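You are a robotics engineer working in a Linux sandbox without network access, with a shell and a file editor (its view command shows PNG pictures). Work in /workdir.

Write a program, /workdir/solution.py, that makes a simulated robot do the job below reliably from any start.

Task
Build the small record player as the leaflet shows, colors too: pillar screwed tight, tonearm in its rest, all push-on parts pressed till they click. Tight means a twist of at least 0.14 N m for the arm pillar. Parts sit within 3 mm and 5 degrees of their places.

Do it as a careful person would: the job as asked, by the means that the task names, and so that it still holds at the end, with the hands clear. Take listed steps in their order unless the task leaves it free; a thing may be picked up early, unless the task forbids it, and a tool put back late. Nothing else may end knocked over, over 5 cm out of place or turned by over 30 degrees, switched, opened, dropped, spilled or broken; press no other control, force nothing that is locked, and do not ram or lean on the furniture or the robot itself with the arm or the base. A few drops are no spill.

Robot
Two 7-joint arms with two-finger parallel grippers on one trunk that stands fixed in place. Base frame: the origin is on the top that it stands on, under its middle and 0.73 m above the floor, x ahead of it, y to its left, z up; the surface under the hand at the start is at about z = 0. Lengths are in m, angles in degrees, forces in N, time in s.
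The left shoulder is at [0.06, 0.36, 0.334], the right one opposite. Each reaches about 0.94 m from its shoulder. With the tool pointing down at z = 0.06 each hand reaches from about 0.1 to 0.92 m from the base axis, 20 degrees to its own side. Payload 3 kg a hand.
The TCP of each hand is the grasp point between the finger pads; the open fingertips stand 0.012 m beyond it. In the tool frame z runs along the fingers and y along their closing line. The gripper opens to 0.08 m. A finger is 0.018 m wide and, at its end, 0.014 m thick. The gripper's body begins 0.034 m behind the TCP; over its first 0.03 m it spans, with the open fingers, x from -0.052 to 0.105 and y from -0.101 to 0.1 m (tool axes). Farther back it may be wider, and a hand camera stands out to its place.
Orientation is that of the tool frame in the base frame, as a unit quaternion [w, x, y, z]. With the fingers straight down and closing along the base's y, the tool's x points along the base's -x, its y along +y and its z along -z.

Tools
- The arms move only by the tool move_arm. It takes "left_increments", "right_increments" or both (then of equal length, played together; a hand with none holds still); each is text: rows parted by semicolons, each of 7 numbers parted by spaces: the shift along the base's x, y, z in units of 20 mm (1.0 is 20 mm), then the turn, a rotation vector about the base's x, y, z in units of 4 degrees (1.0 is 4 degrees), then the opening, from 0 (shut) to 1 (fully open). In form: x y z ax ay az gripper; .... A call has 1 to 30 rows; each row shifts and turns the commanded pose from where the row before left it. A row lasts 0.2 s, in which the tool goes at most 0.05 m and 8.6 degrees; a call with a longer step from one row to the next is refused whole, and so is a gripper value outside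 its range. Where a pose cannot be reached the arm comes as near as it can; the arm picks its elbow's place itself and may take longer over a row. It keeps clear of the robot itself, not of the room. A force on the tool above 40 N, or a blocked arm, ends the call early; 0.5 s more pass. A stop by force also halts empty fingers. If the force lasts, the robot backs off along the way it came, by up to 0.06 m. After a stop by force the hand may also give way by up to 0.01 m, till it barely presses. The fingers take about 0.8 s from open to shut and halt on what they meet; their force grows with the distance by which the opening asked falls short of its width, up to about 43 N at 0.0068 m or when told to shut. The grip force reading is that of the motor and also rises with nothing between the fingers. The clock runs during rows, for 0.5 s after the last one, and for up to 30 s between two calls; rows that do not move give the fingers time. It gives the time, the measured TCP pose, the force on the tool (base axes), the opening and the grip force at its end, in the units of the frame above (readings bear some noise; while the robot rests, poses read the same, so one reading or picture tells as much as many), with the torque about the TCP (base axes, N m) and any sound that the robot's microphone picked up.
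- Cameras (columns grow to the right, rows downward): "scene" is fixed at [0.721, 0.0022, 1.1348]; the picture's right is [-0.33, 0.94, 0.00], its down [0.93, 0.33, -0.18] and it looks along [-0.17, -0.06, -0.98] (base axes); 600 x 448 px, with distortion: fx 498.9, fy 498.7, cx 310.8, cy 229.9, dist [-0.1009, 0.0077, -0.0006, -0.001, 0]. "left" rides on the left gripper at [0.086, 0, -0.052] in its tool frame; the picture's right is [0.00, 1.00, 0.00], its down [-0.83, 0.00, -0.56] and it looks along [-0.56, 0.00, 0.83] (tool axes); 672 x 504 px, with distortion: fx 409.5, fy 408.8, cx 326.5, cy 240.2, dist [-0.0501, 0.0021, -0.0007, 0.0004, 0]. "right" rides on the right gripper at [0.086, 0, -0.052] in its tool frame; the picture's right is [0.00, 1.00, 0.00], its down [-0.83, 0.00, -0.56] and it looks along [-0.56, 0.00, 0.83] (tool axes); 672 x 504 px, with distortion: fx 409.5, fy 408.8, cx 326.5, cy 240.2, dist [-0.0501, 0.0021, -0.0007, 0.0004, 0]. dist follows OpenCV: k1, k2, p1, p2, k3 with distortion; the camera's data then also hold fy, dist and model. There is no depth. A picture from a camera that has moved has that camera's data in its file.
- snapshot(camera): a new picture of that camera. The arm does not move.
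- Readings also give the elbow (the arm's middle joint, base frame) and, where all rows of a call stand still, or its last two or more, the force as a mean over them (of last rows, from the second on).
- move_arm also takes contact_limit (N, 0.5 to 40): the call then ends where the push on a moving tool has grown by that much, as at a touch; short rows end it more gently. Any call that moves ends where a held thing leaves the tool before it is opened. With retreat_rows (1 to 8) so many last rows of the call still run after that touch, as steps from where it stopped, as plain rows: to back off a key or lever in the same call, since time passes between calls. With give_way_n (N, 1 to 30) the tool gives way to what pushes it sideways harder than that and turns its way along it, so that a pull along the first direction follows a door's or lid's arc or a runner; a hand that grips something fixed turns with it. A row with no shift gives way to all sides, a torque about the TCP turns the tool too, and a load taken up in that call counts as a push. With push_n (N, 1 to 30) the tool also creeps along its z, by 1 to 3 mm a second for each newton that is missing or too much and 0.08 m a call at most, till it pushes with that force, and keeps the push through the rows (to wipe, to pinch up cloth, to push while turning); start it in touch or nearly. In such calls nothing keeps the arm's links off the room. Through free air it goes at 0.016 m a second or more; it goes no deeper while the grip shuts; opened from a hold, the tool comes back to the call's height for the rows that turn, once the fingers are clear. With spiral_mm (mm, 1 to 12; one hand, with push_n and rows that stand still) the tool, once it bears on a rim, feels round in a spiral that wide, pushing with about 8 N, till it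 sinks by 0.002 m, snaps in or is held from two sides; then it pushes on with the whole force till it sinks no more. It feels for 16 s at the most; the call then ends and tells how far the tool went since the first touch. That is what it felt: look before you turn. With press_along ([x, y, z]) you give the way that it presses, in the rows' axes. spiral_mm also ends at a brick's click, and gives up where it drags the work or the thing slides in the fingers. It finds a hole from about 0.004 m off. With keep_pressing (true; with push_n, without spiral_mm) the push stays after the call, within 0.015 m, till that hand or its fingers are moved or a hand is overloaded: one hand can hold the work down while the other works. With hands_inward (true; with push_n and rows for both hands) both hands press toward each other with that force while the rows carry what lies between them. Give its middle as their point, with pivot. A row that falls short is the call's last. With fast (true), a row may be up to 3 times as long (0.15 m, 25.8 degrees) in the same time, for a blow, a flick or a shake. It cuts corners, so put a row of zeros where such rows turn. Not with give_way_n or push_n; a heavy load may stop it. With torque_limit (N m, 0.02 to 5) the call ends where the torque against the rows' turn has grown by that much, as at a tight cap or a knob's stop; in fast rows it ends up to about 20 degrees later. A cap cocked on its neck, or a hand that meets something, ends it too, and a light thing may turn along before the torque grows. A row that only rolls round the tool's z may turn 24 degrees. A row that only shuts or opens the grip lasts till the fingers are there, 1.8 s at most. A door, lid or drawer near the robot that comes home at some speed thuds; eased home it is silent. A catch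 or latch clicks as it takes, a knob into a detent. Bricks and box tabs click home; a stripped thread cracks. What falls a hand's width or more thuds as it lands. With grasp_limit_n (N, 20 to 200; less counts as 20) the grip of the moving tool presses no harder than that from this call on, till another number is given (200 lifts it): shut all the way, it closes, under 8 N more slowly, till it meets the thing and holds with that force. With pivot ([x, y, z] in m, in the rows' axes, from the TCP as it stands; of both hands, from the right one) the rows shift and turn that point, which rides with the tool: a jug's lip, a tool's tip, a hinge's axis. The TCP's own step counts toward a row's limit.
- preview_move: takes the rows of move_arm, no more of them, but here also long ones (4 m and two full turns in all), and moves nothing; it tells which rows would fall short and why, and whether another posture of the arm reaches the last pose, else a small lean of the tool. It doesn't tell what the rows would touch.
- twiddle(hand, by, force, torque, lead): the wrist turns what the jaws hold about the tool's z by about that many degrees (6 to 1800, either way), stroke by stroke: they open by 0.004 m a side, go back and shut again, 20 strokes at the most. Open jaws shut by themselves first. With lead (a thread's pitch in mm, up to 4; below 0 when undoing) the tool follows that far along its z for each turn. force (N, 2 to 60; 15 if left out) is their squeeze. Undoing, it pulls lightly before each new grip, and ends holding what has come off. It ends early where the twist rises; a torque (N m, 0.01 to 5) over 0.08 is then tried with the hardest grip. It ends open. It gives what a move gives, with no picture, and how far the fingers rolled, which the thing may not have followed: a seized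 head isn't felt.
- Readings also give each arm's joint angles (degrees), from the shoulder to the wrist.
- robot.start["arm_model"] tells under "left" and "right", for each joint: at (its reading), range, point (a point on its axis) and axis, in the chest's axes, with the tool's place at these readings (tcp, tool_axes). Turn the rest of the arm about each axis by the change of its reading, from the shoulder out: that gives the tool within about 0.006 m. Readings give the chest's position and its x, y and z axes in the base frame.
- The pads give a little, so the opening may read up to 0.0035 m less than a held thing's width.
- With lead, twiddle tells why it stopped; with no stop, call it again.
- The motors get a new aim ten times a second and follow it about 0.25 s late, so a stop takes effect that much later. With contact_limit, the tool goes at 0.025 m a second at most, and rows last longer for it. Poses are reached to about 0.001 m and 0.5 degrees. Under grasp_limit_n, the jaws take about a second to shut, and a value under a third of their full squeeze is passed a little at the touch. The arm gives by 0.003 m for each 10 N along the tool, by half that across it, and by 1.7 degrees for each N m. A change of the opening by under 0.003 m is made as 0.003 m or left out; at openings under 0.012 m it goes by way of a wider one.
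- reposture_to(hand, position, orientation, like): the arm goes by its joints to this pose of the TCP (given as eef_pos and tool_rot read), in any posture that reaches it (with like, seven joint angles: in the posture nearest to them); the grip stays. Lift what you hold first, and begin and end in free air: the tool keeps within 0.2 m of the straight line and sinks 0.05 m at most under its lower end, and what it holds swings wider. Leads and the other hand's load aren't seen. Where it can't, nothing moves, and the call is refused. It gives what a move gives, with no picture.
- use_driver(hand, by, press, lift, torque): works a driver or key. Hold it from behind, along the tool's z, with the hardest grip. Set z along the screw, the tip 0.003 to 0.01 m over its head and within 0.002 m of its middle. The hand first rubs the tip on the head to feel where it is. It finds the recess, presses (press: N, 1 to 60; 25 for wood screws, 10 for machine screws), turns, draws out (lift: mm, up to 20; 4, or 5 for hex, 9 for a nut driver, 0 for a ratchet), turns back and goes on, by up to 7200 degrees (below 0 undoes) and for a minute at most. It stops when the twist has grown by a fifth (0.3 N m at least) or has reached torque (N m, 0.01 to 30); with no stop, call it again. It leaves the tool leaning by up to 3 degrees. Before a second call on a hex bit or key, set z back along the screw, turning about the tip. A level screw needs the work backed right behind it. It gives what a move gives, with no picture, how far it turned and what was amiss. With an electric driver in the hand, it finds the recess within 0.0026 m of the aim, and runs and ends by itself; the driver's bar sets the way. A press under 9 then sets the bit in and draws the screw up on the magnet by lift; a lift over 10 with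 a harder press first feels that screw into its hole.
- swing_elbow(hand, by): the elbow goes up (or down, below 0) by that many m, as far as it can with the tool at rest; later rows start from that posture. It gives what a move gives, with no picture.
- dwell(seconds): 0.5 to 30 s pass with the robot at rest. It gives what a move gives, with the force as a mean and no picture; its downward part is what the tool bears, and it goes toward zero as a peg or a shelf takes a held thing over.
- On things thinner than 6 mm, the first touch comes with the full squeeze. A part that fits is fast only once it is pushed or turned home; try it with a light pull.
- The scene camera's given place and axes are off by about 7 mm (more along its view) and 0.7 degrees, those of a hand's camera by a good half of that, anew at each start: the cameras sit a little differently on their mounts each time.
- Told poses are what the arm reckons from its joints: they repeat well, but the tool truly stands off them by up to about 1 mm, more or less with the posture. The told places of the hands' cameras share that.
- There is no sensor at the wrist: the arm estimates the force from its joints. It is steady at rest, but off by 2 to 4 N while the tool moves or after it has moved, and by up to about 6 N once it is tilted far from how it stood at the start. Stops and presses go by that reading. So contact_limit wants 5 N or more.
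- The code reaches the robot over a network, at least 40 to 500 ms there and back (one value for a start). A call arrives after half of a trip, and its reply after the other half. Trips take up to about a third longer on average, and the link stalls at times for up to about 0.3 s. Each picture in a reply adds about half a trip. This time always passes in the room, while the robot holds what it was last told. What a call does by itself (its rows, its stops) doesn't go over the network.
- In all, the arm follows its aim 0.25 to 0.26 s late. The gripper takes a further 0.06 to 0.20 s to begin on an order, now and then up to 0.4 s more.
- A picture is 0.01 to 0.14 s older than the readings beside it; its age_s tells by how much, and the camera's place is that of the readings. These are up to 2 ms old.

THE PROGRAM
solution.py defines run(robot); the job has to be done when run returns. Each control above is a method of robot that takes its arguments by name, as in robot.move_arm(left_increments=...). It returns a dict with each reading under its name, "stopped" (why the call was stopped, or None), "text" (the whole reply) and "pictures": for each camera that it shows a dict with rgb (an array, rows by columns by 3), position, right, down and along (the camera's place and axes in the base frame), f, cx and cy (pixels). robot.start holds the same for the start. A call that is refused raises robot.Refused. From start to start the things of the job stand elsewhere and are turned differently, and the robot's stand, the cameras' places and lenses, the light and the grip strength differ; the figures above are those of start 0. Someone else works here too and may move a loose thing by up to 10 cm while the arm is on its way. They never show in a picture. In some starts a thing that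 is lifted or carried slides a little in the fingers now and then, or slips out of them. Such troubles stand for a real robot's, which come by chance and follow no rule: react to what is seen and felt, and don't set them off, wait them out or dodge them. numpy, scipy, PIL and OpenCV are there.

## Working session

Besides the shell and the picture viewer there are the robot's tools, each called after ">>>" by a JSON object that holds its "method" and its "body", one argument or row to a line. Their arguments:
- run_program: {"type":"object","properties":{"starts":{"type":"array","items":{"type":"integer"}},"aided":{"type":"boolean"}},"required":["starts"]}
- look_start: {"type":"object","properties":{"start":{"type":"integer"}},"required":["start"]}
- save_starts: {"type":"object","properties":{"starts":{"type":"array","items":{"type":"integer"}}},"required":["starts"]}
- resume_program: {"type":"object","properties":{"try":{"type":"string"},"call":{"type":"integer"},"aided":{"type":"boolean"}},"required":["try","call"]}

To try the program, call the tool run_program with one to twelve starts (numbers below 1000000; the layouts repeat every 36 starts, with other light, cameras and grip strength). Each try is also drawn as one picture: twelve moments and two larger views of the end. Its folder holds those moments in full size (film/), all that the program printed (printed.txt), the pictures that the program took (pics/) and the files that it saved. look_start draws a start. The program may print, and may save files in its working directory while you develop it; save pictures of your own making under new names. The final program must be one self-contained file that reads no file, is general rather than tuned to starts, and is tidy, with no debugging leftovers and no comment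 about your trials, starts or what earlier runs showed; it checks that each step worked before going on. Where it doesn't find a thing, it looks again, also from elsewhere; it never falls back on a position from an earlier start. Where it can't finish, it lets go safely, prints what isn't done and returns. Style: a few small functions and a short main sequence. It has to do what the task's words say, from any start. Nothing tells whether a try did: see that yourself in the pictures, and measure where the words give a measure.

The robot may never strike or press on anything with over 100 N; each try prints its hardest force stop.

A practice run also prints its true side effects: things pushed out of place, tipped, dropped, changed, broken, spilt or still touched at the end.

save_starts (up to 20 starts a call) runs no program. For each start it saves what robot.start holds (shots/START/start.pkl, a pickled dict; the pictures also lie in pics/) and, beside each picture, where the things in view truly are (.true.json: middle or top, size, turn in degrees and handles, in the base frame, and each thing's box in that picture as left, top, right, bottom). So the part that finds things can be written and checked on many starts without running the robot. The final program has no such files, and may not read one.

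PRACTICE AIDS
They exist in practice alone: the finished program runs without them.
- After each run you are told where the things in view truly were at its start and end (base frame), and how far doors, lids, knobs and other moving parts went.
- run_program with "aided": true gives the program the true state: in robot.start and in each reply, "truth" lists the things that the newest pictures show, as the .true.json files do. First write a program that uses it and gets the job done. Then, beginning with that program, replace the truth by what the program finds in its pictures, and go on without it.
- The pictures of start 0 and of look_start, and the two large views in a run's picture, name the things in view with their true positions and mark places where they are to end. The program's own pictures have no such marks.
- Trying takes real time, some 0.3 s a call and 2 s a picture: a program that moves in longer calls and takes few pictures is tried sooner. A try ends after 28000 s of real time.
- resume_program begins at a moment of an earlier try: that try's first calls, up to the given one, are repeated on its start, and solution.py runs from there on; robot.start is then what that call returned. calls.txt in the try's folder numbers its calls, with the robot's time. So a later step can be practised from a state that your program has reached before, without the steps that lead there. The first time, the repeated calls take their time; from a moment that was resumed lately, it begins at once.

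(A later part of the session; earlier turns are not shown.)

View /workdir/tmp/a.png

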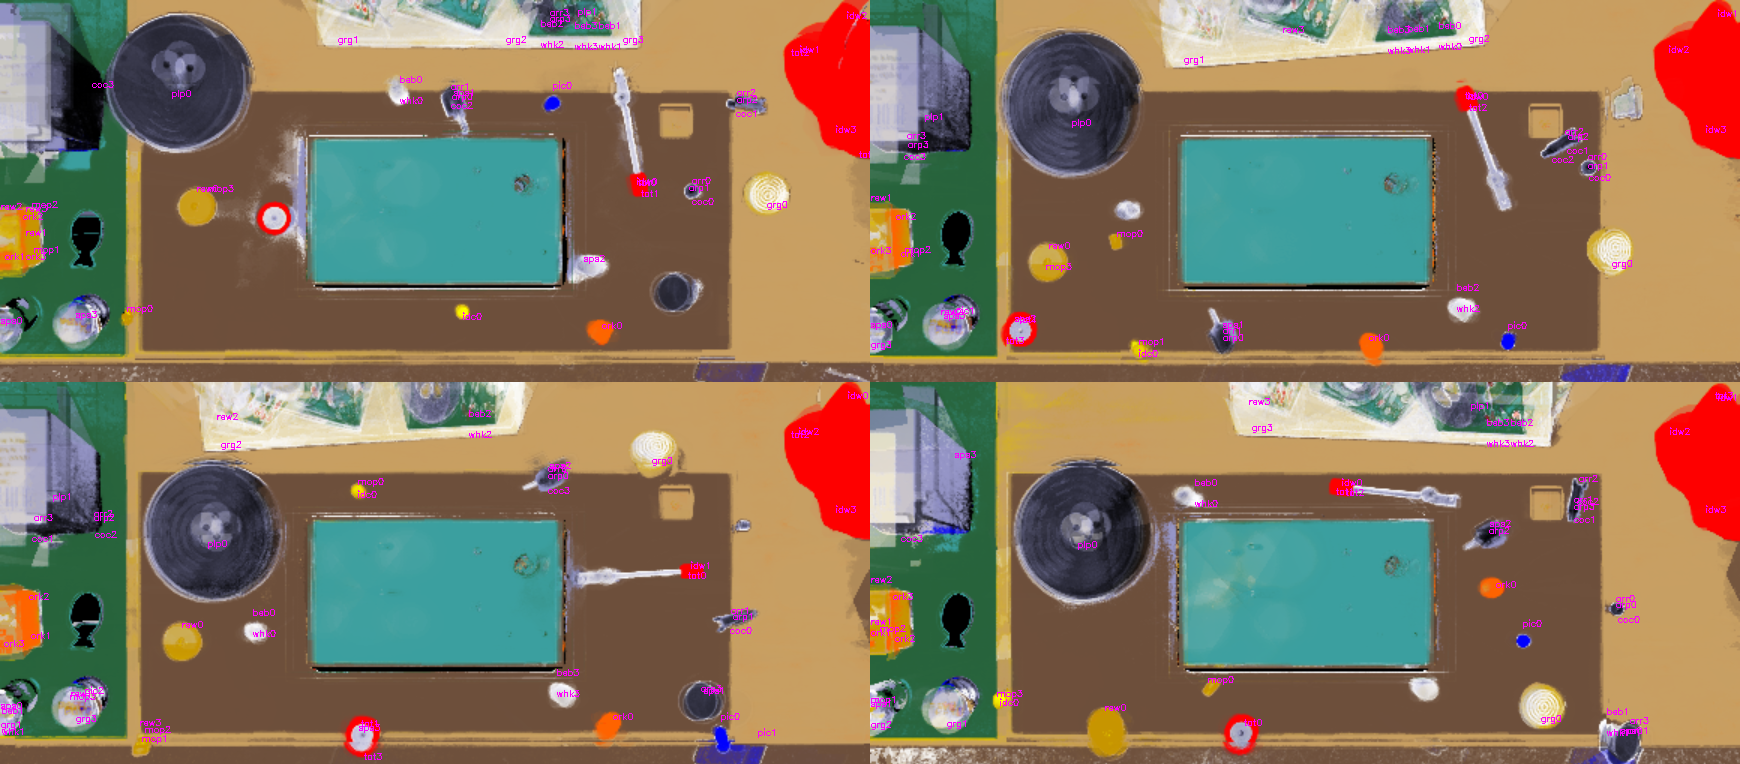

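```bash
cd /workdir && ls && wc -l src/*.py
```

```text
cal1.py
dev.py
exp1.py
exp2.py
exphead.py
explib.py
m1.py
meas.py
pics
runs
shots
solution.py
src
start0
sv.py
t_cal.py
t_col.py
t_ik.py
t_ik2.py
tmp
tools.py
  113 src/a_geometry.py
   67 src/b_kit.py
  166 src/c_vision.py
   45 src/d_terrain.py
  123 src/e_arm.py
  110 src/f_search.py
  624 total
```

```bash
cd /workdir && cat src/a_geometry.py src/b_kit.py
```

```text
"""Builds the small record player of the leaflet.  Lengths are in mm, angles in degrees, poses are 4 x 4 frames."""
import itertools

import cv2
import numpy as np
from numpy.linalg import inv, norm
from scipy.spatial import ConvexHull
from scipy.spatial.transform import Rotation

RANDOM = np.random.default_rng(0)
UP = np.array([0.0, 0.0, 1.0])


# ---------------------------------------------------------------- frames and shapes

def frame(place=(0, 0, 0), turn=(0, 0, 0)):
    result = np.eye(4)
    result[:3, :3] = cv2.Rodrigues(np.radians(np.array(turn, float)))[0]
    result[:3, 3] = place
    return result


def shift(x=0, y=0, z=0):
    return frame((x, y, z))


def spin(x=0, y=0, z=0):
    return frame(turn=(x, y, z))


def turn_of(pose):
    return Rotation.from_matrix(pose[:3, :3]).as_rotvec(degrees=True)


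def apply(pose, points):
    return np.asarray(points, float) @ pose[:3, :3].T + pose[:3, 3]


def unit(vectors):
    return vectors / (norm(vectors, axis=-1, keepdims=True) + 1e-12)


def nudged(pose, step, about):
    """The pose shifted by step[:3] and turned by step[3:] about a point, in base axes."""
    return frame(about + step[:3], step[3:]) @ shift(*-about) @ pose


def lathe(colour, *rings, at=np.eye(4)):
    """A convex round solid from (radius, height) pairs."""
    sides = 4 * int(np.clip(max(r for r, _ in rings) * 0.7, 5, 24))
    angles = np.arange(sides) * 2 * np.pi / sides
    return colour, apply(at, [(r * np.cos(a), r * np.sin(a), z) for r, z in rings for a in angles])


def rod(colour, radius, low, high, at=np.eye(4)):
    return lathe(colour, (radius, low), (radius, high), at=at)


def spot(colour, radius, height, at=np.eye(4)):
    """A disc drawn on a face: the mouth of a hole, or an inlay."""
    return rod(colour, radius, height - 0.05, height + 0.05, at)


def box(colour, xs, ys, zs, at=np.eye(4)):
    return colour, apply(at, list(itertools.product(xs, ys, zs)))


def thinned(points, cell):
    """Indices of about one point in each cube of that size."""
    return np.unique(np.floor(points / cell), axis=0, return_index=True)[1]


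class Shape:
    """A union of coloured convex solids, with samples of its edges and of its skin.

    A solid without a colour ("") is judged by its edges alone, and one with None only hides what is behind it."""

    def __init__(self, *solids, spacing=2.5):
        self.solids, self.planes, edges, skin, colours = solids, [], [], np.zeros((0, 2, 3)), np.array([], str)
        for colour, corners in solids:
            hull = ConvexHull(corners)
            normals, triangles = hull.equations[:, :3], corners[hull.simplices]
            self.planes.append(np.unique(hull.equations.round(5), axis=0))
            for face, k in np.argwhere(hull.neighbors > np.arange(len(normals))[:, None]):
                one, two = normals[face], normals[hull.neighbors[face, k]]
                a, b = np.delete(triangles[face], k, axis=0)
                if colour is not None and one @ two < 0.99999 and norm(b - a) > 0.3:
                    count = max(1, round(norm(b - a) / spacing))
                    edges += [(a + (b - a) * (i + 0.5) / count, (b - a) / count, one, two) for i in range(count)]
            areas = norm(np.cross(*(triangles[:, 1:] - triangles[:, :1]).transpose(1, 0, 2)), axis=1)
            faces = RANDOM.choice(len(areas), int(hull.area / spacing ** 2) + 1, p=areas / areas.sum())
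            spots = np.einsum("nk,nkd->nd", RANDOM.dirichlet((1, 1, 1), len(faces)), triangles[faces])
            bare = (skin[:, 0] @ self.planes[-1][:, :3].T + self.planes[-1][:, 3]).max(1) > 0.3
            skin = np.vstack([skin[bare], np.stack([spots, normals[faces]], 1)])
            colours = np.r_[colours[bare], [colour or ""] * len(faces)]
        order = RANDOM.permutation(len(skin))
        self.edges, self.skin, self.colours = np.array(edges), skin[order], colours[order]
        self.points = np.vstack([self.edges[:, 0], self.skin[:, 0]])
        self.middle = (self.points.min(0) + self.points.max(0)) / 2
        self.reach = norm(self.points - self.middle, axis=1).max()
        self.balls = [(corners.mean(0), norm(corners - corners.mean(0), axis=1).max()) for _, corners in solids]

    def entry(self, starts, rays):
        """How far along its ray each start enters the shape, in lengths of that ray; infinite where it misses."""
        first, ways = np.full(len(starts), np.inf), unit(rays)
        for planes, (centre, radius) in zip(self.planes, self.balls):
            near = ((centre - starts) ** 2).sum(1) - ((centre - starts) * ways).sum(1) ** 2 < radius ** 2
            if near.any():
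                rate = rays[near] @ planes[:, :3].T + 1e-9
                crossing = -(starts[near] @ planes[:, :3].T + planes[:, 3] + 0.1) / rate
                enter, leave = np.where(rate < 0, crossing, 0).max(1), np.where(rate > 0, crossing, np.inf).min(1)
                first[near] = np.minimum(first[near], np.where(enter < leave, enter, np.inf))
        return first


# ---------------------------------------------------------------- the kit and the gripper

def pin(radius, low, high, at=np.eye(4)):
    return lathe("steel", (radius, low), (radius, high - 1), (radius - 0.8, high), at=at)


def tine(side):
    return "black", np.array([(x, side * y, z) for x in (-4.8, 4.8) for y, z in ((4.6, 46), (9.5, 46), (9.5, 56), (7.6, 56), (4.6, 52))])


class Part:
    """A part of the kit.  Its frame has z along its axis, up when built in, and its origin at its foot.

    The first solid is the one to search for; the waist (width, from, to) is where the fingers take it."""

    def __init__(self, name, seat, waist, *solids, bores=(0, 0), pressed=False):
        self.name, self.seat, self.bores, self.pressed = name, seat, bores, pressed
        self.width, self.low, self.high = waist
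        self.top = max(corners[:, 2].max() for _, corners in solids if norm(corners[:, :2].mean(0)) < 1)
        mouths = [spot("", radius, height) for radius, height in zip(bores, (0, self.top)) if radius]
        self.shape = Shape(*solids, *mouths, spacing=np.clip(max(np.ptp(c, axis=0).max() for _, c in solids) / 16, 1.5, 4))
        self.round = all(norm(corners[:, :2].mean(0)) < 1 for _, corners in solids)
        self.pose, self.built = None, False


SPINDLE, MOTOR, IDLER, STUD = shift(0, -72), shift(-54, -100.6), shift(-61.55, -72.1), shift(-55, 56)
SOCKET, WELL, SPEED, VOLUME = shift(20, 56), shift(-40, 125), shift(55, 97), shift(55, 143)
PLINTH = Shape(box("teal", (-100, 100), (-170, 170), (-12, 0)), box(None, (-99, 99), (-169, 169), (-36, -12)),
               spot("", 5.25, 0, SOCKET), spot("", 18.5, 0, WELL), pin(3.9, 0, 62, SPINDLE), pin(2.45, 0, 14, MOTOR),
               pin(2.95, 0, 16, IDLER), pin(3.95, 0, 12, STUD), pin(2.95, 0, 13, SPEED), pin(2.95, 0, 13, VOLUME), spacing=3)
BOARD = Shape(box("board", (-170, 199), (-400, 400), (-45, -36)), box("wood", (-139, -99), (300, 340), (-36, -22)), spacing=10)
LEAFLET = Shape(box("white", (-3, 0), (-210, 210), (0, 297), spin(y=-27)), spacing=8)

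KIT = [
    Part("bearing bush", SPINDLE, (22, 0, 22), rod("white", 11, 0, 22), bores=(4.1, 4.1)),
    Part("motor pulley", MOTOR, (14, 0, 18), rod("brass", 7, 0, 18), bores=(3, 0), pressed=True),
    Part("idler wheel", IDLER, (42, 1, 8.5), rod("red", 21.1, 1, 8.3), rod("steel", 15.8, 0, 9), bores=(3.1, 3.1)),
    Part("idler cap", IDLER @ shift(z=9), (16, 0, 10), rod("yellow", 8, 0, 10), bores=(3.3, 0), pressed=True),
    Part("platter", SPINDLE @ shift(z=4), (34.5, 23, 44), rod("black", 85, 21, 22.5), rod("steel", 87.6, 0, 21.5),
         rod("steel", 17.2, 22, 44.2), bores=(0, 4.1)),
    Part("record weight", SPINDLE @ shift(z=48), (46, 0, 18), rod("brass", 23, 0, 18), bores=(4.1, 4.1)),
    Part("arm rest", SOCKET @ shift(z=-12), (16, 14, 56), rod("black", 7.9, 12, 46), lathe("black", (4, 0), (4.9, 1), (4.9, 12)),
         tine(1), tine(-1), pressed=True),
    Part("arm pillar", STUD, (26, 0, 30), rod("black", 12.9, 0, 30), pin(2.45, 30, 55.3), bores=(4.6, 0)),
    Part("tonearm", STUD @ shift(z=30), (20, 0, 16), box("red", (102, 128), (-7.5, 7.5), (0, 13)), rod("steel", 10, 0, 16),
         rod("steel", 3.9, 9, 102, shift(z=8) @ spin(y=90)), box("steel", (-42, -7), (-7, 7), (0, 5)), pin(2.9, 5, 21, shift(-32)),
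         bores=(2.7, 2.7)),
    Part("counterweight", STUD @ shift(-32, 0, 35), (18.5, 0, 13), rod("black", 9.2, 0, 13), bores=(3, 3), pressed=True),
    Part("pivot cap", STUD @ shift(z=46), (16, 0, 13), rod("blue", 7.9, 0, 13), bores=(3, 0), pressed=True),
    Part("speaker", WELL @ shift(z=-14), (50, 14, 26), rod("steel", 25, 14, 25.5), rod("steel", 17.8, 0, 14), spot("black", 22.9, 25.5)),
    Part("orange knob", VOLUME, (24, 0, 20), rod("orange", 11.7, 0, 20), bores=(3.3, 0), pressed=True),
    Part("white knob", SPEED, (24, 0, 20), rod("white", 11.7, 0, 20), bores=(3.3, 0), pressed=True),
    Part("grille", WELL, (58, 0, 18), rod("white", 29, 0, 18), pressed=True),
]

MOUNT = frame((86.4, 0, -52)) @ spin(y=-34.2) @ spin(z=90)
FINGER = Shape(box("", (-9.4, 9.4), (0, 14), (-6, 9.5)), box("", (-7, 7), (0, 14), (9.5, 12)),
               ("", np.array([(x, y, z) for x in (-10, 10) for y, z in ((8, -6), (14, -6), (18, -34), (27, -34))], float)), spacing=3)
HAND = Shape(("", np.array([(x * wide, y, z) for x in (-1, 1) for y in (-102, 102) for wide, z in ((21, -34), (28, -100))], float)),
             box("", (-53, -20), (-19, 19), (-90, -47)), box("", (20, 85), (-14, 14), (-90, -60)),
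             box("", (-15, 15), (-15, 15), (-32, -2), MOUNT), rod("", 48, -170, -103), box("", (-25, 25), (0, 95), (-150, -108)))


def fingers(tool, opening):
    return [(FINGER, tool @ spin(z=side) @ shift(y=opening / 2)) for side in (0, 180)]
```

```bash
cd /workdir && cat src/c_vision.py src/d_terrain.py
```

```text
# ---------------------------------------------------------------- pictures

# Each material from shade to glare, as log(red / green), log(blue / green) and log brightness against the board,
# and how much it spreads about that line.
PALETTE = {
    "board": (0.025, [(0.18, -0.27, -2.4), (0.18, -0.22, -1), (0.16, -0.18, 0), (0.13, -0.15, 0.3)]),
    "wood": (0.04, [(0.25, -0.5, -1.5), (0.22, -0.41, 0.1), (0.1, -0.3, 0.4), (0.04, -0.17, 0.5)]),
    "mat": (0.035, [(-0.3, -0.16, -1.6), (-0.31, -0.11, -0.1), (-0.19, -0.08, 0.15)]),
    "teal": (0.04, [(-0.38, -0.12, -1.6), (-0.38, -0.04, 0.2), (-0.2, 0, 0.55), (-0.08, 0, 0.6)]),
    "black": (0.035, [(0.05, -0.1, -2.6), (0.01, -0.01, -1.3), (0, 0, -0.4)]),
    "white": (0.035, [(0.06, -0.12, -0.7), (0.03, -0.07, 0), (0, 0, 0.7)]),
    "steel": (0.04, [(0.08, -0.12, -1.6), (0.01, -0.02, -0.7), (0, 0, 0.7)]),
    "yellow": (0.08, [(0.25, -1.25, -1.8), (0.12, -1.1, -0.1), (0.02, -0.75, 0.33), (-0.01, -0.2, 0.52)]),
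    "brass": (0.08, [(0.38, -1.0, -1.8), (0.22, -0.75, -0.3), (0.15, -0.62, 0.2), (0, -0.3, 0.45), (0, 0, 0.6)]),
    "orange": (0.09, [(0.68, -1.0, -2), (0.63, -0.85, -0.1), (0.35, -0.45, 0.25)]),
    "red": (0.11, [(1.15, -0.15, -2.2), (0.9, -0.15, -0.6), (0.6, -0.1, 0), (0.3, -0.03, 0.35)]),
    "blue": (0.08, [(-0.12, 0.28, -2), (-0.36, 0.48, -0.25), (-0.12, 0.27, 0.3)]),
}
NAMES, GROUNDS = list(PALETTE), 4
TONES = np.arange(-0.7, 1.5, 0.02), np.arange(-1.6, 0.7, 0.02), np.arange(-3, 1, 0.2)


def palette_table():
    """For each tone, how well it stands for each material rather than for any other."""
    likeness = []
    for spread, line in PALETTE.values():
        stops = np.vstack([np.linspace(a, b, 8) for a, b in zip(line, line[1:])])
        bells = [np.exp(-0.5 * ((tones - stops[:, k, None]) / width) ** 2) for k, (tones, width) in enumerate(zip(TONES, (spread, spread, 0.2)))]
        likeness.append(np.max([np.einsum("i,j,k", *bell).astype(np.float32) for bell in zip(*bells)], 0) * 0.04 / spread)
    likeness = np.stack(likeness, -1)
    return likeness / (likeness[..., :GROUNDS].sum(-1) + likeness[..., GROUNDS:].max(-1) + 0.003)[..., None]


MATERIALS = palette_table()


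def sample(image, pixels):
    flat = pixels.reshape(-1, 2).astype(np.float32)
    rows = np.vstack([flat, np.zeros((1000 - len(flat) % 1000, 2), np.float32)]).reshape(-1, 1000, 2)
    values = cv2.remap(image, rows, None, cv2.INTER_LINEAR)
    return values.reshape(-1, *image.shape[2:])[:len(flat)].reshape(pixels.shape[:-1] + image.shape[2:])


class View:
    """One picture of a hand's camera, with its edge and colour maps."""

    def __init__(self, picture, lens, opening):
        self.lens, self.opening, self.picture = lens, opening, picture
        self.told = np.eye(4)
        self.told[:3, :3] = Rotation.from_matrix(np.transpose([picture[k] for k in ("right", "down", "along")])).as_matrix()
        self.told[:3, 3] = np.array(picture["position"]) * 1000
        self.tool = self.told @ inv(MOUNT)
        self.size = np.array(picture["rgb"].shape[1::-1])
        rgb = cv2.GaussianBlur(picture["rgb"].astype(np.float32), (0, 0), 0.8)
        self.tones = np.log(rgb + 4) @ np.float32([[1, 0, 1 / 3], [-1, -1, 1 / 3], [0, 1, 1 / 3]])
        root = np.log(rgb + 40)
        mixed = root - 0.6 * root.mean(2, keepdims=True)
        across, down = (cv2.Scharr(mixed, -1, *order) / 32 for order in ((1, 0), (0, 1)))
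        self.edges = np.dstack([(across ** 2 + down ** 2).sum(2), (across ** 2 - down ** 2).sum(2),
                                2 * (across * down).sum(2)])
        self.grain = 3 * float(np.median(self.edges[..., 0])) + 0.006 ** 2

    @property
    def camera(self):
        return self.told @ self.lens.error

    def project(self, points):
        """Pixels of points; those out of the picture get a place far outside it."""
        local = apply(inv(self.camera), points)
        x, y = (np.clip(local[..., k] / np.maximum(local[..., 2], 1), -1.5, 1.5) for k in (0, 1))
        k1, k2, p1, p2, k3 = self.picture["dist"]
        r2 = x * x + y * y
        scale = 1 + r2 * (k1 + r2 * (k2 + r2 * k3))
        return np.stack([self.picture["cx"] + self.picture["f"] * (x * scale + 2 * p1 * x * y + p2 * (r2 + 2 * x * x)),
                         self.picture["cy"] + self.picture["fy"] * (y * scale + 2 * p2 * x * y + p1 * (r2 + 2 * y * y))], -1)

    def materials(self, tones):
        tones = tones - self.lens.cast
        return MATERIALS[tuple(np.clip(np.rint((tones[..., k] - axis[0]) / (axis[1] - axis[0])).astype(int), 0, len(axis) - 1)
                               for k, axis in enumerate(TONES))]

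    def tones_at(self, points):
        return sample(self.tones, self.project(points))

    def shows(self, points, things):
        """Which points are in the picture, and not behind a finger or one of the (shape, pose) things."""
        pixels = self.project(points)
        seen = ((pixels > 4) & (pixels < self.size - 5)).all(-1)
        for shape, pose in [*things, *fingers(self.tool, self.opening)]:
            local, eye = apply(inv(pose), points[seen]), apply(inv(pose), self.camera[:3, 3])
            seen[seen] = shape.entry(local, eye - local) > 1
        return seen


class Outline:
    """The visible edges of a shape in a view, and what the picture holds across each of them."""

    def __init__(self, shape, pose, view, things, span):
        point, along, one, two = shape.edges.transpose(1, 0, 2)
        sight = unit(apply(inv(pose), view.camera[:3, 3]) - point)
        first, second = (sight * one).sum(1), (sight * two).sum(1)
        sharp = (one * two).sum(1) < 0.8
        drawn = np.where(sharp, np.maximum(first, second) > 0, first * second < 0)
        points, along = apply(pose, point[drawn]), along[drawn] @ pose[:3, :3].T
        seen = view.shows(points, [(shape, pose), *things])
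        self.view, self.points, along = view, points[seen], along[seen]
        self.pixels = view.project(self.points)
        tangent = view.project(self.points + along / 2) - view.project(self.points - along / 2)
        self.weight = np.minimum(norm(tangent, axis=1), 8) * np.where((first * second < 0)[drawn][seen], 1, 0.6)
        self.normal = unit(tangent[:, ::-1] * (1, -1))
        self.gain = ((view.project(self.points[:, None] + np.eye(3) * 0.1) - self.pixels[:, None]) * self.normal[:, None]).sum(2) * 10
        self.offsets = np.arange(-span, span + 0.1, 0.5)
        line = self.pixels[:, None] + self.offsets[:, None] * self.normal[:, None]
        total, even, odd = np.moveaxis(sum(sample(view.edges, line + k * tangent[:, None]) for k in (-0.33, 0, 0.33)) / 3, -1, 0)
        nx, ny = self.normal.T[:, :, None]
        aligned = even * (nx * nx - ny * ny) + odd * 2 * nx * ny
        self.match = aligned / (total + view.grain)
        self.strength = np.sqrt(np.maximum(aligned, 0))

    def slopes(self, about, axes=np.eye(3)):
        """Pixels moved across each edge for a mm of shift or a degree of turn of the shape about a point."""
        return np.hstack([self.gain @ axes, np.radians(np.cross(self.points - about, self.gain)) @ axes])

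    def misses(self, window):
        """How far the nearest clear edge of the picture lies from each sample, and how much that counts."""
        peak = self.strength[:, 1:-1]
        before, after = self.strength[:, :-2], self.strength[:, 2:]
        merit = (peak >= before) * (peak > after) * np.maximum(self.match[:, 1:-1], 0) * peak ** 0.3
        rows, best = np.arange(len(peak)), (merit * np.exp(-0.5 * (self.offsets[1:-1] / window) ** 2)).argmax(1)
        a, b, c = before[rows, best], peak[rows, best], after[rows, best]
        miss = self.offsets[best + 1] + np.clip(0.25 * (a - c) / (a - 2 * b + c - 1e-9), -0.3, 0.3)
        clear = (merit[rows, best] > 0) * self.match[rows, best + 1] ** 2
        return miss, self.weight / 8 * clear / (1 + (miss / window) ** 2) ** 2


class Lens:
    """What is learned about one hand's camera: the error of its mounting and its colour cast."""

    def __init__(self):
        self.error, self.cast = np.eye(4), np.array([0, 0, 4.95])


def refine(shape, pose, views, things, loose, windows=(3, 2, 1.5, 1.2), lenses=()):
    """The pose that lays the shape's edges on those of the pictures; loose is how far it may be off, per axis.

    Each picture's told place may be a little off, and so may the mountings of the given lenses."""
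    loose = np.r_[loose, [0.35] * 3 * len(views), [3, 3, 5, 0.5, 0.5, 0.5] * len(lenses)]
    total, first_lens = np.zeros(len(loose)), 6 + 3 * len(views)
    for window in windows:
        system, pull, about = np.diag(loose ** -2), -total / loose ** 2, apply(pose, shape.middle)
        for k, view in enumerate(views):
            own = slice(6 + 3 * k, 9 + 3 * k)
            outline = Outline(shape, shift(*total[own]) @ pose, view, things, int(2.5 * window) + 1)
            (miss, weight), slopes = outline.misses(window), np.zeros((len(outline.points), len(loose)))
            slopes[:, :6], slopes[:, own] = outline.slopes(about), outline.gain
            if lenses:
                start = first_lens + 6 * lenses.index(view.lens)
                slopes[:, start:start + 6] = -outline.slopes(view.camera[:3, 3], view.camera[:3, :3])
            system, pull = system + 4 * slopes.T @ (slopes * weight[:, None]), pull + 4 * slopes.T @ (weight * miss)
        step = np.linalg.solve(system, pull)
        pose, total = nudged(pose, step[:6], about), total + step
        for lens, change in zip(lenses, step[first_lens:].reshape(-1, 2, 3)):
            lens.error = lens.error @ frame(*change)
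    return pose


# ---------------------------------------------------------------- what the hands must keep off

CELL = 2
GRID = np.dstack(np.meshgrid(np.arange(0, 900, CELL), np.arange(-800, 800, CELL), indexing="ij")).astype(float)
MARGINS = np.array([0, 2, 4, 8, 14, 24])


def cells(points):
    index = np.rint((points[..., :2] - GRID[0, 0]) / CELL).astype(int)
    return tuple(np.clip(index[..., k], 0, GRID.shape[k] - 1) for k in (0, 1))


def disc(radius):
    return cv2.getStructuringElement(cv2.MORPH_ELLIPSE, (2 * radius + 1,) * 2)


def relief(things):
    """The height map of (shape, pose) things that stand on the table."""
    heights = np.zeros(GRID.shape[:2], np.float32)
    for shape, pose in things:
        window = tuple(slice(index.min(), index.max() + 1) for index in cells(apply(pose, shape.points)))
        starts = apply(inv(pose), np.insert(GRID[window].reshape(-1, 2), 2, 1000, axis=1))
        tops = 1000 - shape.entry(starts, np.broadcast_to(-pose[2, :3], starts.shape))
        heights[window] = np.maximum(heights[window], tops.reshape(heights[window].shape))
    return heights


class Terrain:
    """A height map, widened by each of the margins."""

    BODY, TIP = HAND.points[thinned(HAND.points, 8)], FINGER.points[thinned(FINGER.points, 3)]

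    def __init__(self, heights):
        self.levels = np.dstack([cv2.dilate(heights, disc(margin // CELL)) for margin in MARGINS])

    def room(self, points, rise=1.0):
        """The widest margin that is free beside all the points, and rise times as far under them; -2 if none is."""
        free = (points[..., 2:] - self.levels[cells(points)] > 0.8 + rise * MARGINS).all(-2)
        return np.r_[-2, MARGINS][free.sum(-1)]

    def hand_room(self, tool, opening, rise=0.0):
        tips = np.vstack([apply(pose, self.TIP) for _, pose in fingers(tool, opening)])
        return min(self.room(tips, rise), self.room(apply(tool, self.BODY)) - 2)
```

```bash
cd /workdir && cat src/e_arm.py src/f_search.py
```

```text
# ---------------------------------------------------------------- arms

DOWN = spin(y=180)
BALL = unit(np.array([way for way in itertools.product((-1, 0, 1), (-1, 0, 1), (-1, 0)) if any(way)], float))


class Trouble(Exception):
    """A step did not work out."""


def aim(place, yaw=0, tilt=0):
    return shift(*place) @ spin(z=yaw) @ DOWN @ spin(y=tilt)


def raised(pose, height):
    return shift(z=max(0, height - pose[2, 3])) @ pose


class Arm:
    """One arm: its kinematics, its moves and its camera."""

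    def __init__(self, robot, name):
        self.robot, self.name, self.lens = robot, name, Lens()
        self.side = 1 if name == "left" else -1
        model = robot.start["arm_model"][name]
        chest = np.array(robot.start["chest position"]) * 1000
        self.zero, self.limits = np.array(model["at"]), np.array(model["range"])
        self.axes, self.anchors = unit(np.array(model["axis"])), np.array(model["point"]) * 1000 + chest
        self.home = shift(*(np.array(model["tcp"]) * 1000 + chest))
        self.home[:3, :3] = Rotation.from_matrix(np.transpose(model["tool_axes"])).as_matrix()
        self.read(robot.start)
        self.grip, self.load = self.opening, np.zeros((0, 3))

    def read(self, reply):
        self.reply = reply
        self.tool = shift(*np.array(reply[self.name + "_eef_pos"]) * 1000)
        self.tool[:3, :3] = Rotation.from_quat(reply[self.name + "_tool_rot"], scalar_first=True).as_matrix()
        self.joints = np.array(reply[self.name + "_joint angles"])
        self.opening = reply[self.name + "_gripper_width"] * 1000
        self.force = np.array(reply[self.name + "_wrist_force"])
        return reply["stopped"]

    def chain(self, joints):
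        """The tool's pose, and the axis and a point of each joint, at these joint angles."""
        link, axes, anchors = np.eye(4), [], []
        for axis, anchor, angle in zip(self.axes, self.anchors, joints - self.zero):
            step = frame(turn=axis * angle)
            step[:3, 3] = anchor - step[:3, :3] @ anchor
            link = link @ step
            axes.append(link[:3, :3] @ axis)
            anchors.append(apply(link, anchor))
        return link @ self.home, np.array(axes), np.array(anchors)

    def posture(self, pose, liked=None):
        """Joint angles near the liked ones (else with the elbow up) that reach the pose well inside their ranges, or None."""
        middle = self.limits[6].mean()
        if liked is None:
            heading = np.degrees(np.arctan2(*(pose[:2, 3] - self.anchors[0, :2])[::-1])) * self.axes[0, 2]
            found = (self.posture(pose, np.array([heading, 20, 0, 110, wrist, 45, middle - wrist])) for wrist in (0, 110, -110))
            return next((joints for joints in found if joints is not None), None)
        joints, keep = liked, np.array([1, 0.1, 4, 0.1, 1, 0.5, 0.01]) * 1e-4
        for _ in range(20):
            tool, axes, anchors = self.chain(joints)
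            error = np.r_[(pose - tool)[:3, 3] / 6, turn_of(pose @ inv(tool))]
            slopes = np.hstack([np.radians(np.cross(axes, tool[:3, 3] - anchors)) / 6, axes])
            step = np.linalg.solve(slopes @ slopes.T + np.diag(2 * keep + 1e-4 * norm(error)), slopes @ error + keep * (liked - joints))
            joints = joints + step * 40 / max(40, norm(step))
            if norm(step) < 1.5 and norm(error) < 0.5:
                joints[6] = (joints[6] - middle + 180) % 360 - 180 + middle
                return joints if self.slack(joints) > 10 else None

    def slack(self, joints):
        """How many degrees the joints are from their limits and from a stretched elbow."""
        return min(*(joints - self.limits[:, 0]), *(self.limits[:, 1] - joints), joints[3] - 30)

    def link_room(self, joints, terrain):
        tool, axes, (_, shoulder, _, elbow, _, wrist, _) = self.chain(joints)
        limbs = np.vstack([np.linspace(shoulder, elbow, 6)[2:], np.linspace(elbow, wrist, 8)[:-1]])
        knuckles = np.vstack([np.linspace(wrist - 75 * axes[5], wrist + 75 * axes[5], 4), apply(tool, (0, 0, -207))])
        return terrain.room(np.vstack([*(limbs[:, None] + 70 * BALL), *(knuckles[:, None] + 52 * BALL)]))

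    def rows(self, poses, wait=0):
        """The rows of move_arm that lead through these poses and then stand still for a while."""
        rows, last = [], self.tool
        for pose in poses:
            step = np.r_[(pose - last)[:3, 3] / 20, turn_of(pose @ inv(last)) / 4]
            count = int(max(1, np.ceil(norm(step[:3]) / 2), np.ceil(norm(step[3:]) / 2)))
            rows, last = rows + [step / count] * count, pose
        return [" ".join("%.4f" % v for v in (*row, np.clip(self.grip / 80, 0, 1))) for row in rows + [np.zeros(6)] * wait]

    def move(self, *poses, grip=None, wait=0, **options):
        self.grip = self.grip if grip is None else grip
        return self.read(self.robot.move_arm(**{self.name + "_increments": ";".join(self.rows(poses, wait)[:30])}, **options))

    def swing_is_free(self, start, end, terrain):
        for joints in np.linspace(start, end, int(np.abs(end - start)[:6].max() / 2 + abs(end - start)[6] / 10) + 2):
            tool = self.chain(joints)[0]
            if min(terrain.hand_room(tool, self.grip if not len(self.load) else self.opening, 1), terrain.room(apply(tool, self.load)),
                   self.link_room(joints, terrain)) < 12:
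                return False
        return True

    def travel(self, goal, terrain):
        """Rises as far as needed, swings over by the joints and comes down on the goal."""
        for height in range(int(min(self.tool[2, 3], goal[2, 3])), 460, 20):
            lift, over = raised(self.tool, height), raised(goal, height)
            start, end = self.posture(lift, self.joints), self.posture(over)
            start = self.joints if start is None else start
            if end is not None and self.swing_is_free(start, end, terrain):
                break
        else:
            raise Trouble("there is no free way for the %s arm" % self.name)
        stopped = lift[2, 3] > self.tool[2, 3] + 1 and self.move(lift)
        stopped = stopped or self.read(self.robot.reposture_to(
            hand=self.name, position=list(over[:3, 3] / 1000), like=list(end),
            orientation=list(Rotation.from_matrix(over[:3, :3]).as_quat(scalar_first=True))))
        if stopped or self.move(goal, wait=1):
            raise Trouble("the %s arm was stopped on its way: %s" % (self.name, self.reply["stopped"]))

    def look(self):
        return View(self.robot.snapshot(camera=self.name)["pictures"][self.name], self.lens, self.opening)


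# ---------------------------------------------------------------- finding things

def overhead(views, points, things=()):
    """The mean of what the views show of the materials at these points; near views count most."""
    total, weight = np.zeros((len(points), len(NAMES))), np.full(len(points), 1e-3)
    for view in views:
        seen = view.shows(points, things)
        share = (300 / norm(points[seen] - view.camera[:3, 3], axis=1)) ** 3
        total[seen] += view.materials(view.tones_at(points[seen])) * share[:, None]
        weight[seen] += share
    return total / weight[:, None]


def best_views(views, place, things, count=4):
    """The nearest views that show the place."""
    around = place + 6 * BALL * (1, 1, -1)
    merit = [view.shows(around, things).mean() ** 2 / norm(view.camera[:3, 3] - place) for view in views]
    return [views[k] for k in np.argsort(merit)[::-1][:count] if merit[k] > 0.2 * max(merit)]


def colour_fit(shape, poses, views, things=None, count=100):
    """For each pose, how much of the skin that faces the cameras has its own colour in the pictures."""
    coloured = np.flatnonzero(shape.colours != "")[:count]
    points, normals = np.einsum("pij,nkj->kpni", poses[:, :3, :3], shape.skin[coloured])
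    points, own = points + poses[:, None, :3, 3], [NAMES.index(name) for name in shape.colours[coloured]]
    total, weight = 0, 1e-6
    for view in views:
        share = np.maximum((unit(view.camera[:3, 3] - points) * normals).sum(2), 0)
        if things is not None:
            share = share * view.shows(points[0], [(shape, poses[0]), *things])
        total = total + (share * view.materials(view.tones_at(points))[:, np.arange(len(own)), own]).sum(1)
        weight = weight + share.sum(1)
    return total / weight


def edge_fit(shape, pose, views, things):
    """How much of the shape's outline the pictures bear out."""
    found, whole = 0, 3
    for view in views:
        outline = Outline(shape, pose, view, things, 4)
        found += outline.misses(1.3 + 150 / norm(view.camera[:3, 3] - pose[:3, 3]))[1].sum()
        whole += outline.weight.sum() / 8
    return found / whole


def bore_fit(part, pose, views, things):
    """From -1 to 1: whether the ends that the pictures show are open or closed as the part's are."""
    ring = np.array([(np.cos(angle), np.sin(angle), 0) for angle in np.radians(range(0, 360, 45))])
    total, weight, radius = 0, 0.3, max(part.bores)
    for bore, height, outward in zip(part.bores, (0, part.top), (-1, 1)):
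        points = apply(pose, np.vstack([ring * radius * 0.45, ring * (radius + 2.3)]) + UP * height)
        for view in views if radius else ():
            share = max(0, outward * pose[:3, 2] @ unit(view.camera[:3, 3] - points[0]) - 0.25) * view.shows(points, things).all()
            inner, outer = view.tones_at(points)[:, 2].reshape(2, -1)
            darkness = np.clip((np.median(outer) - inner.mean() - 0.2) / 0.15, -1, 1)
            total, weight = total + share * darkness * (1 if bore else -1), weight + share
    return total / weight


def merit(part, pose, views, things):
    return (edge_fit(part.shape, pose, views, things) + 0.6 * colour_fit(part.shape, pose[None], views, things, 300)[0]
            + 0.1 * bore_fit(part, pose, views, things))


def stances(part):
    """The turns in which a part may be found."""
    if part.name == "tonearm":
        return [spin(z=yaw) for yaw in range(0, 360, 8)]
    tilts = (0, 8) if part.name == "platter" else (90,) if part.top > 50 else (0, 25, 55, 90, 155, 180)
    rolls = (0,) if part.round else (0, 90)
    return [spin(z=yaw) @ spin(y=tilt) @ spin(z=roll) for tilt in tilts for roll in rolls
            for yaw in range(0, 360, 360 if tilt % 180 == 0 else 20 if part.top > 50 else 30 if tilt == 90 else 60)] + [np.eye(4)] * (part.top > 50)


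def settled(shape, poses, floor):
    """The poses lowered till the shape rests on the floor."""
    points = np.einsum("pij,nj->pni", poses[:, :3, :3], shape.points[::len(shape.points) // 150]) + poses[:, None, :3, 3]
    poses[:, 2, 3] += (floor[cells(points)] - points[..., 2]).max(1)
    return poses


def examine(part, place, views, things, floor, tries=6):
    """The best (merit, pose) of the part with its first solid near the place."""
    shape, views = part.shape, best_views(views, place, things)
    steps = np.array([shift(x, y) for x in (-4, -2, 0, 2, 4) for y in (-4, -2, 0, 2, 4)])
    guesses = []
    for turn in stances(part) if views else ():
        poses = settled(shape, steps @ shift(*place) @ turn @ shift(*-shape.balls[0][0]), floor)
        fits = colour_fit(shape, poses, views) - 0.002 * norm(steps[:, :2, 3], axis=1)
        pose = poses[fits.argmax()]
        guesses.append((fits.max() + edge_fit(shape, pose, views[:3], ()) + 0.1 * bore_fit(part, pose, views[:3], ()), pose))
    poses = [refine(shape, pose, views, things, (3, 3, 1.5, 10, 10, 10), (3, 2, 1.5)) for _, pose in sorted(guesses, key=first)[::-1][:tries]]
    return max([(merit(part, pose, views, things), pose) for pose in poses], key=first, default=(0, None))


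def first(pair):
    return pair[0]


def peaks(part, seen, count):
    """The cells of an overhead map where a patch like the part's first solid stands out."""
    colour, corners = part.shape.solids[0]
    radius = max(2, int(np.sqrt(np.prod(np.sort(np.ptp(corners, axis=0))[1:]) / 4) / CELL))
    patch = seen[..., NAMES.index(colour)].astype(np.float32)
    inner, outer = (cv2.filter2D(patch, -1, disc(r).astype(np.float32)) for r in (radius, radius + 4))
    contrast = inner / disc(radius).sum() - (outer - inner) / (disc(radius + 4).sum() - disc(radius).sum())
    tops = np.argwhere((contrast == cv2.dilate(contrast, disc(radius + 2))) & (contrast > max(0.06, 0.3 * contrast.max())))
    return sorted(map(tuple, tops), key=lambda cell: -contrast[cell])[:count]
```

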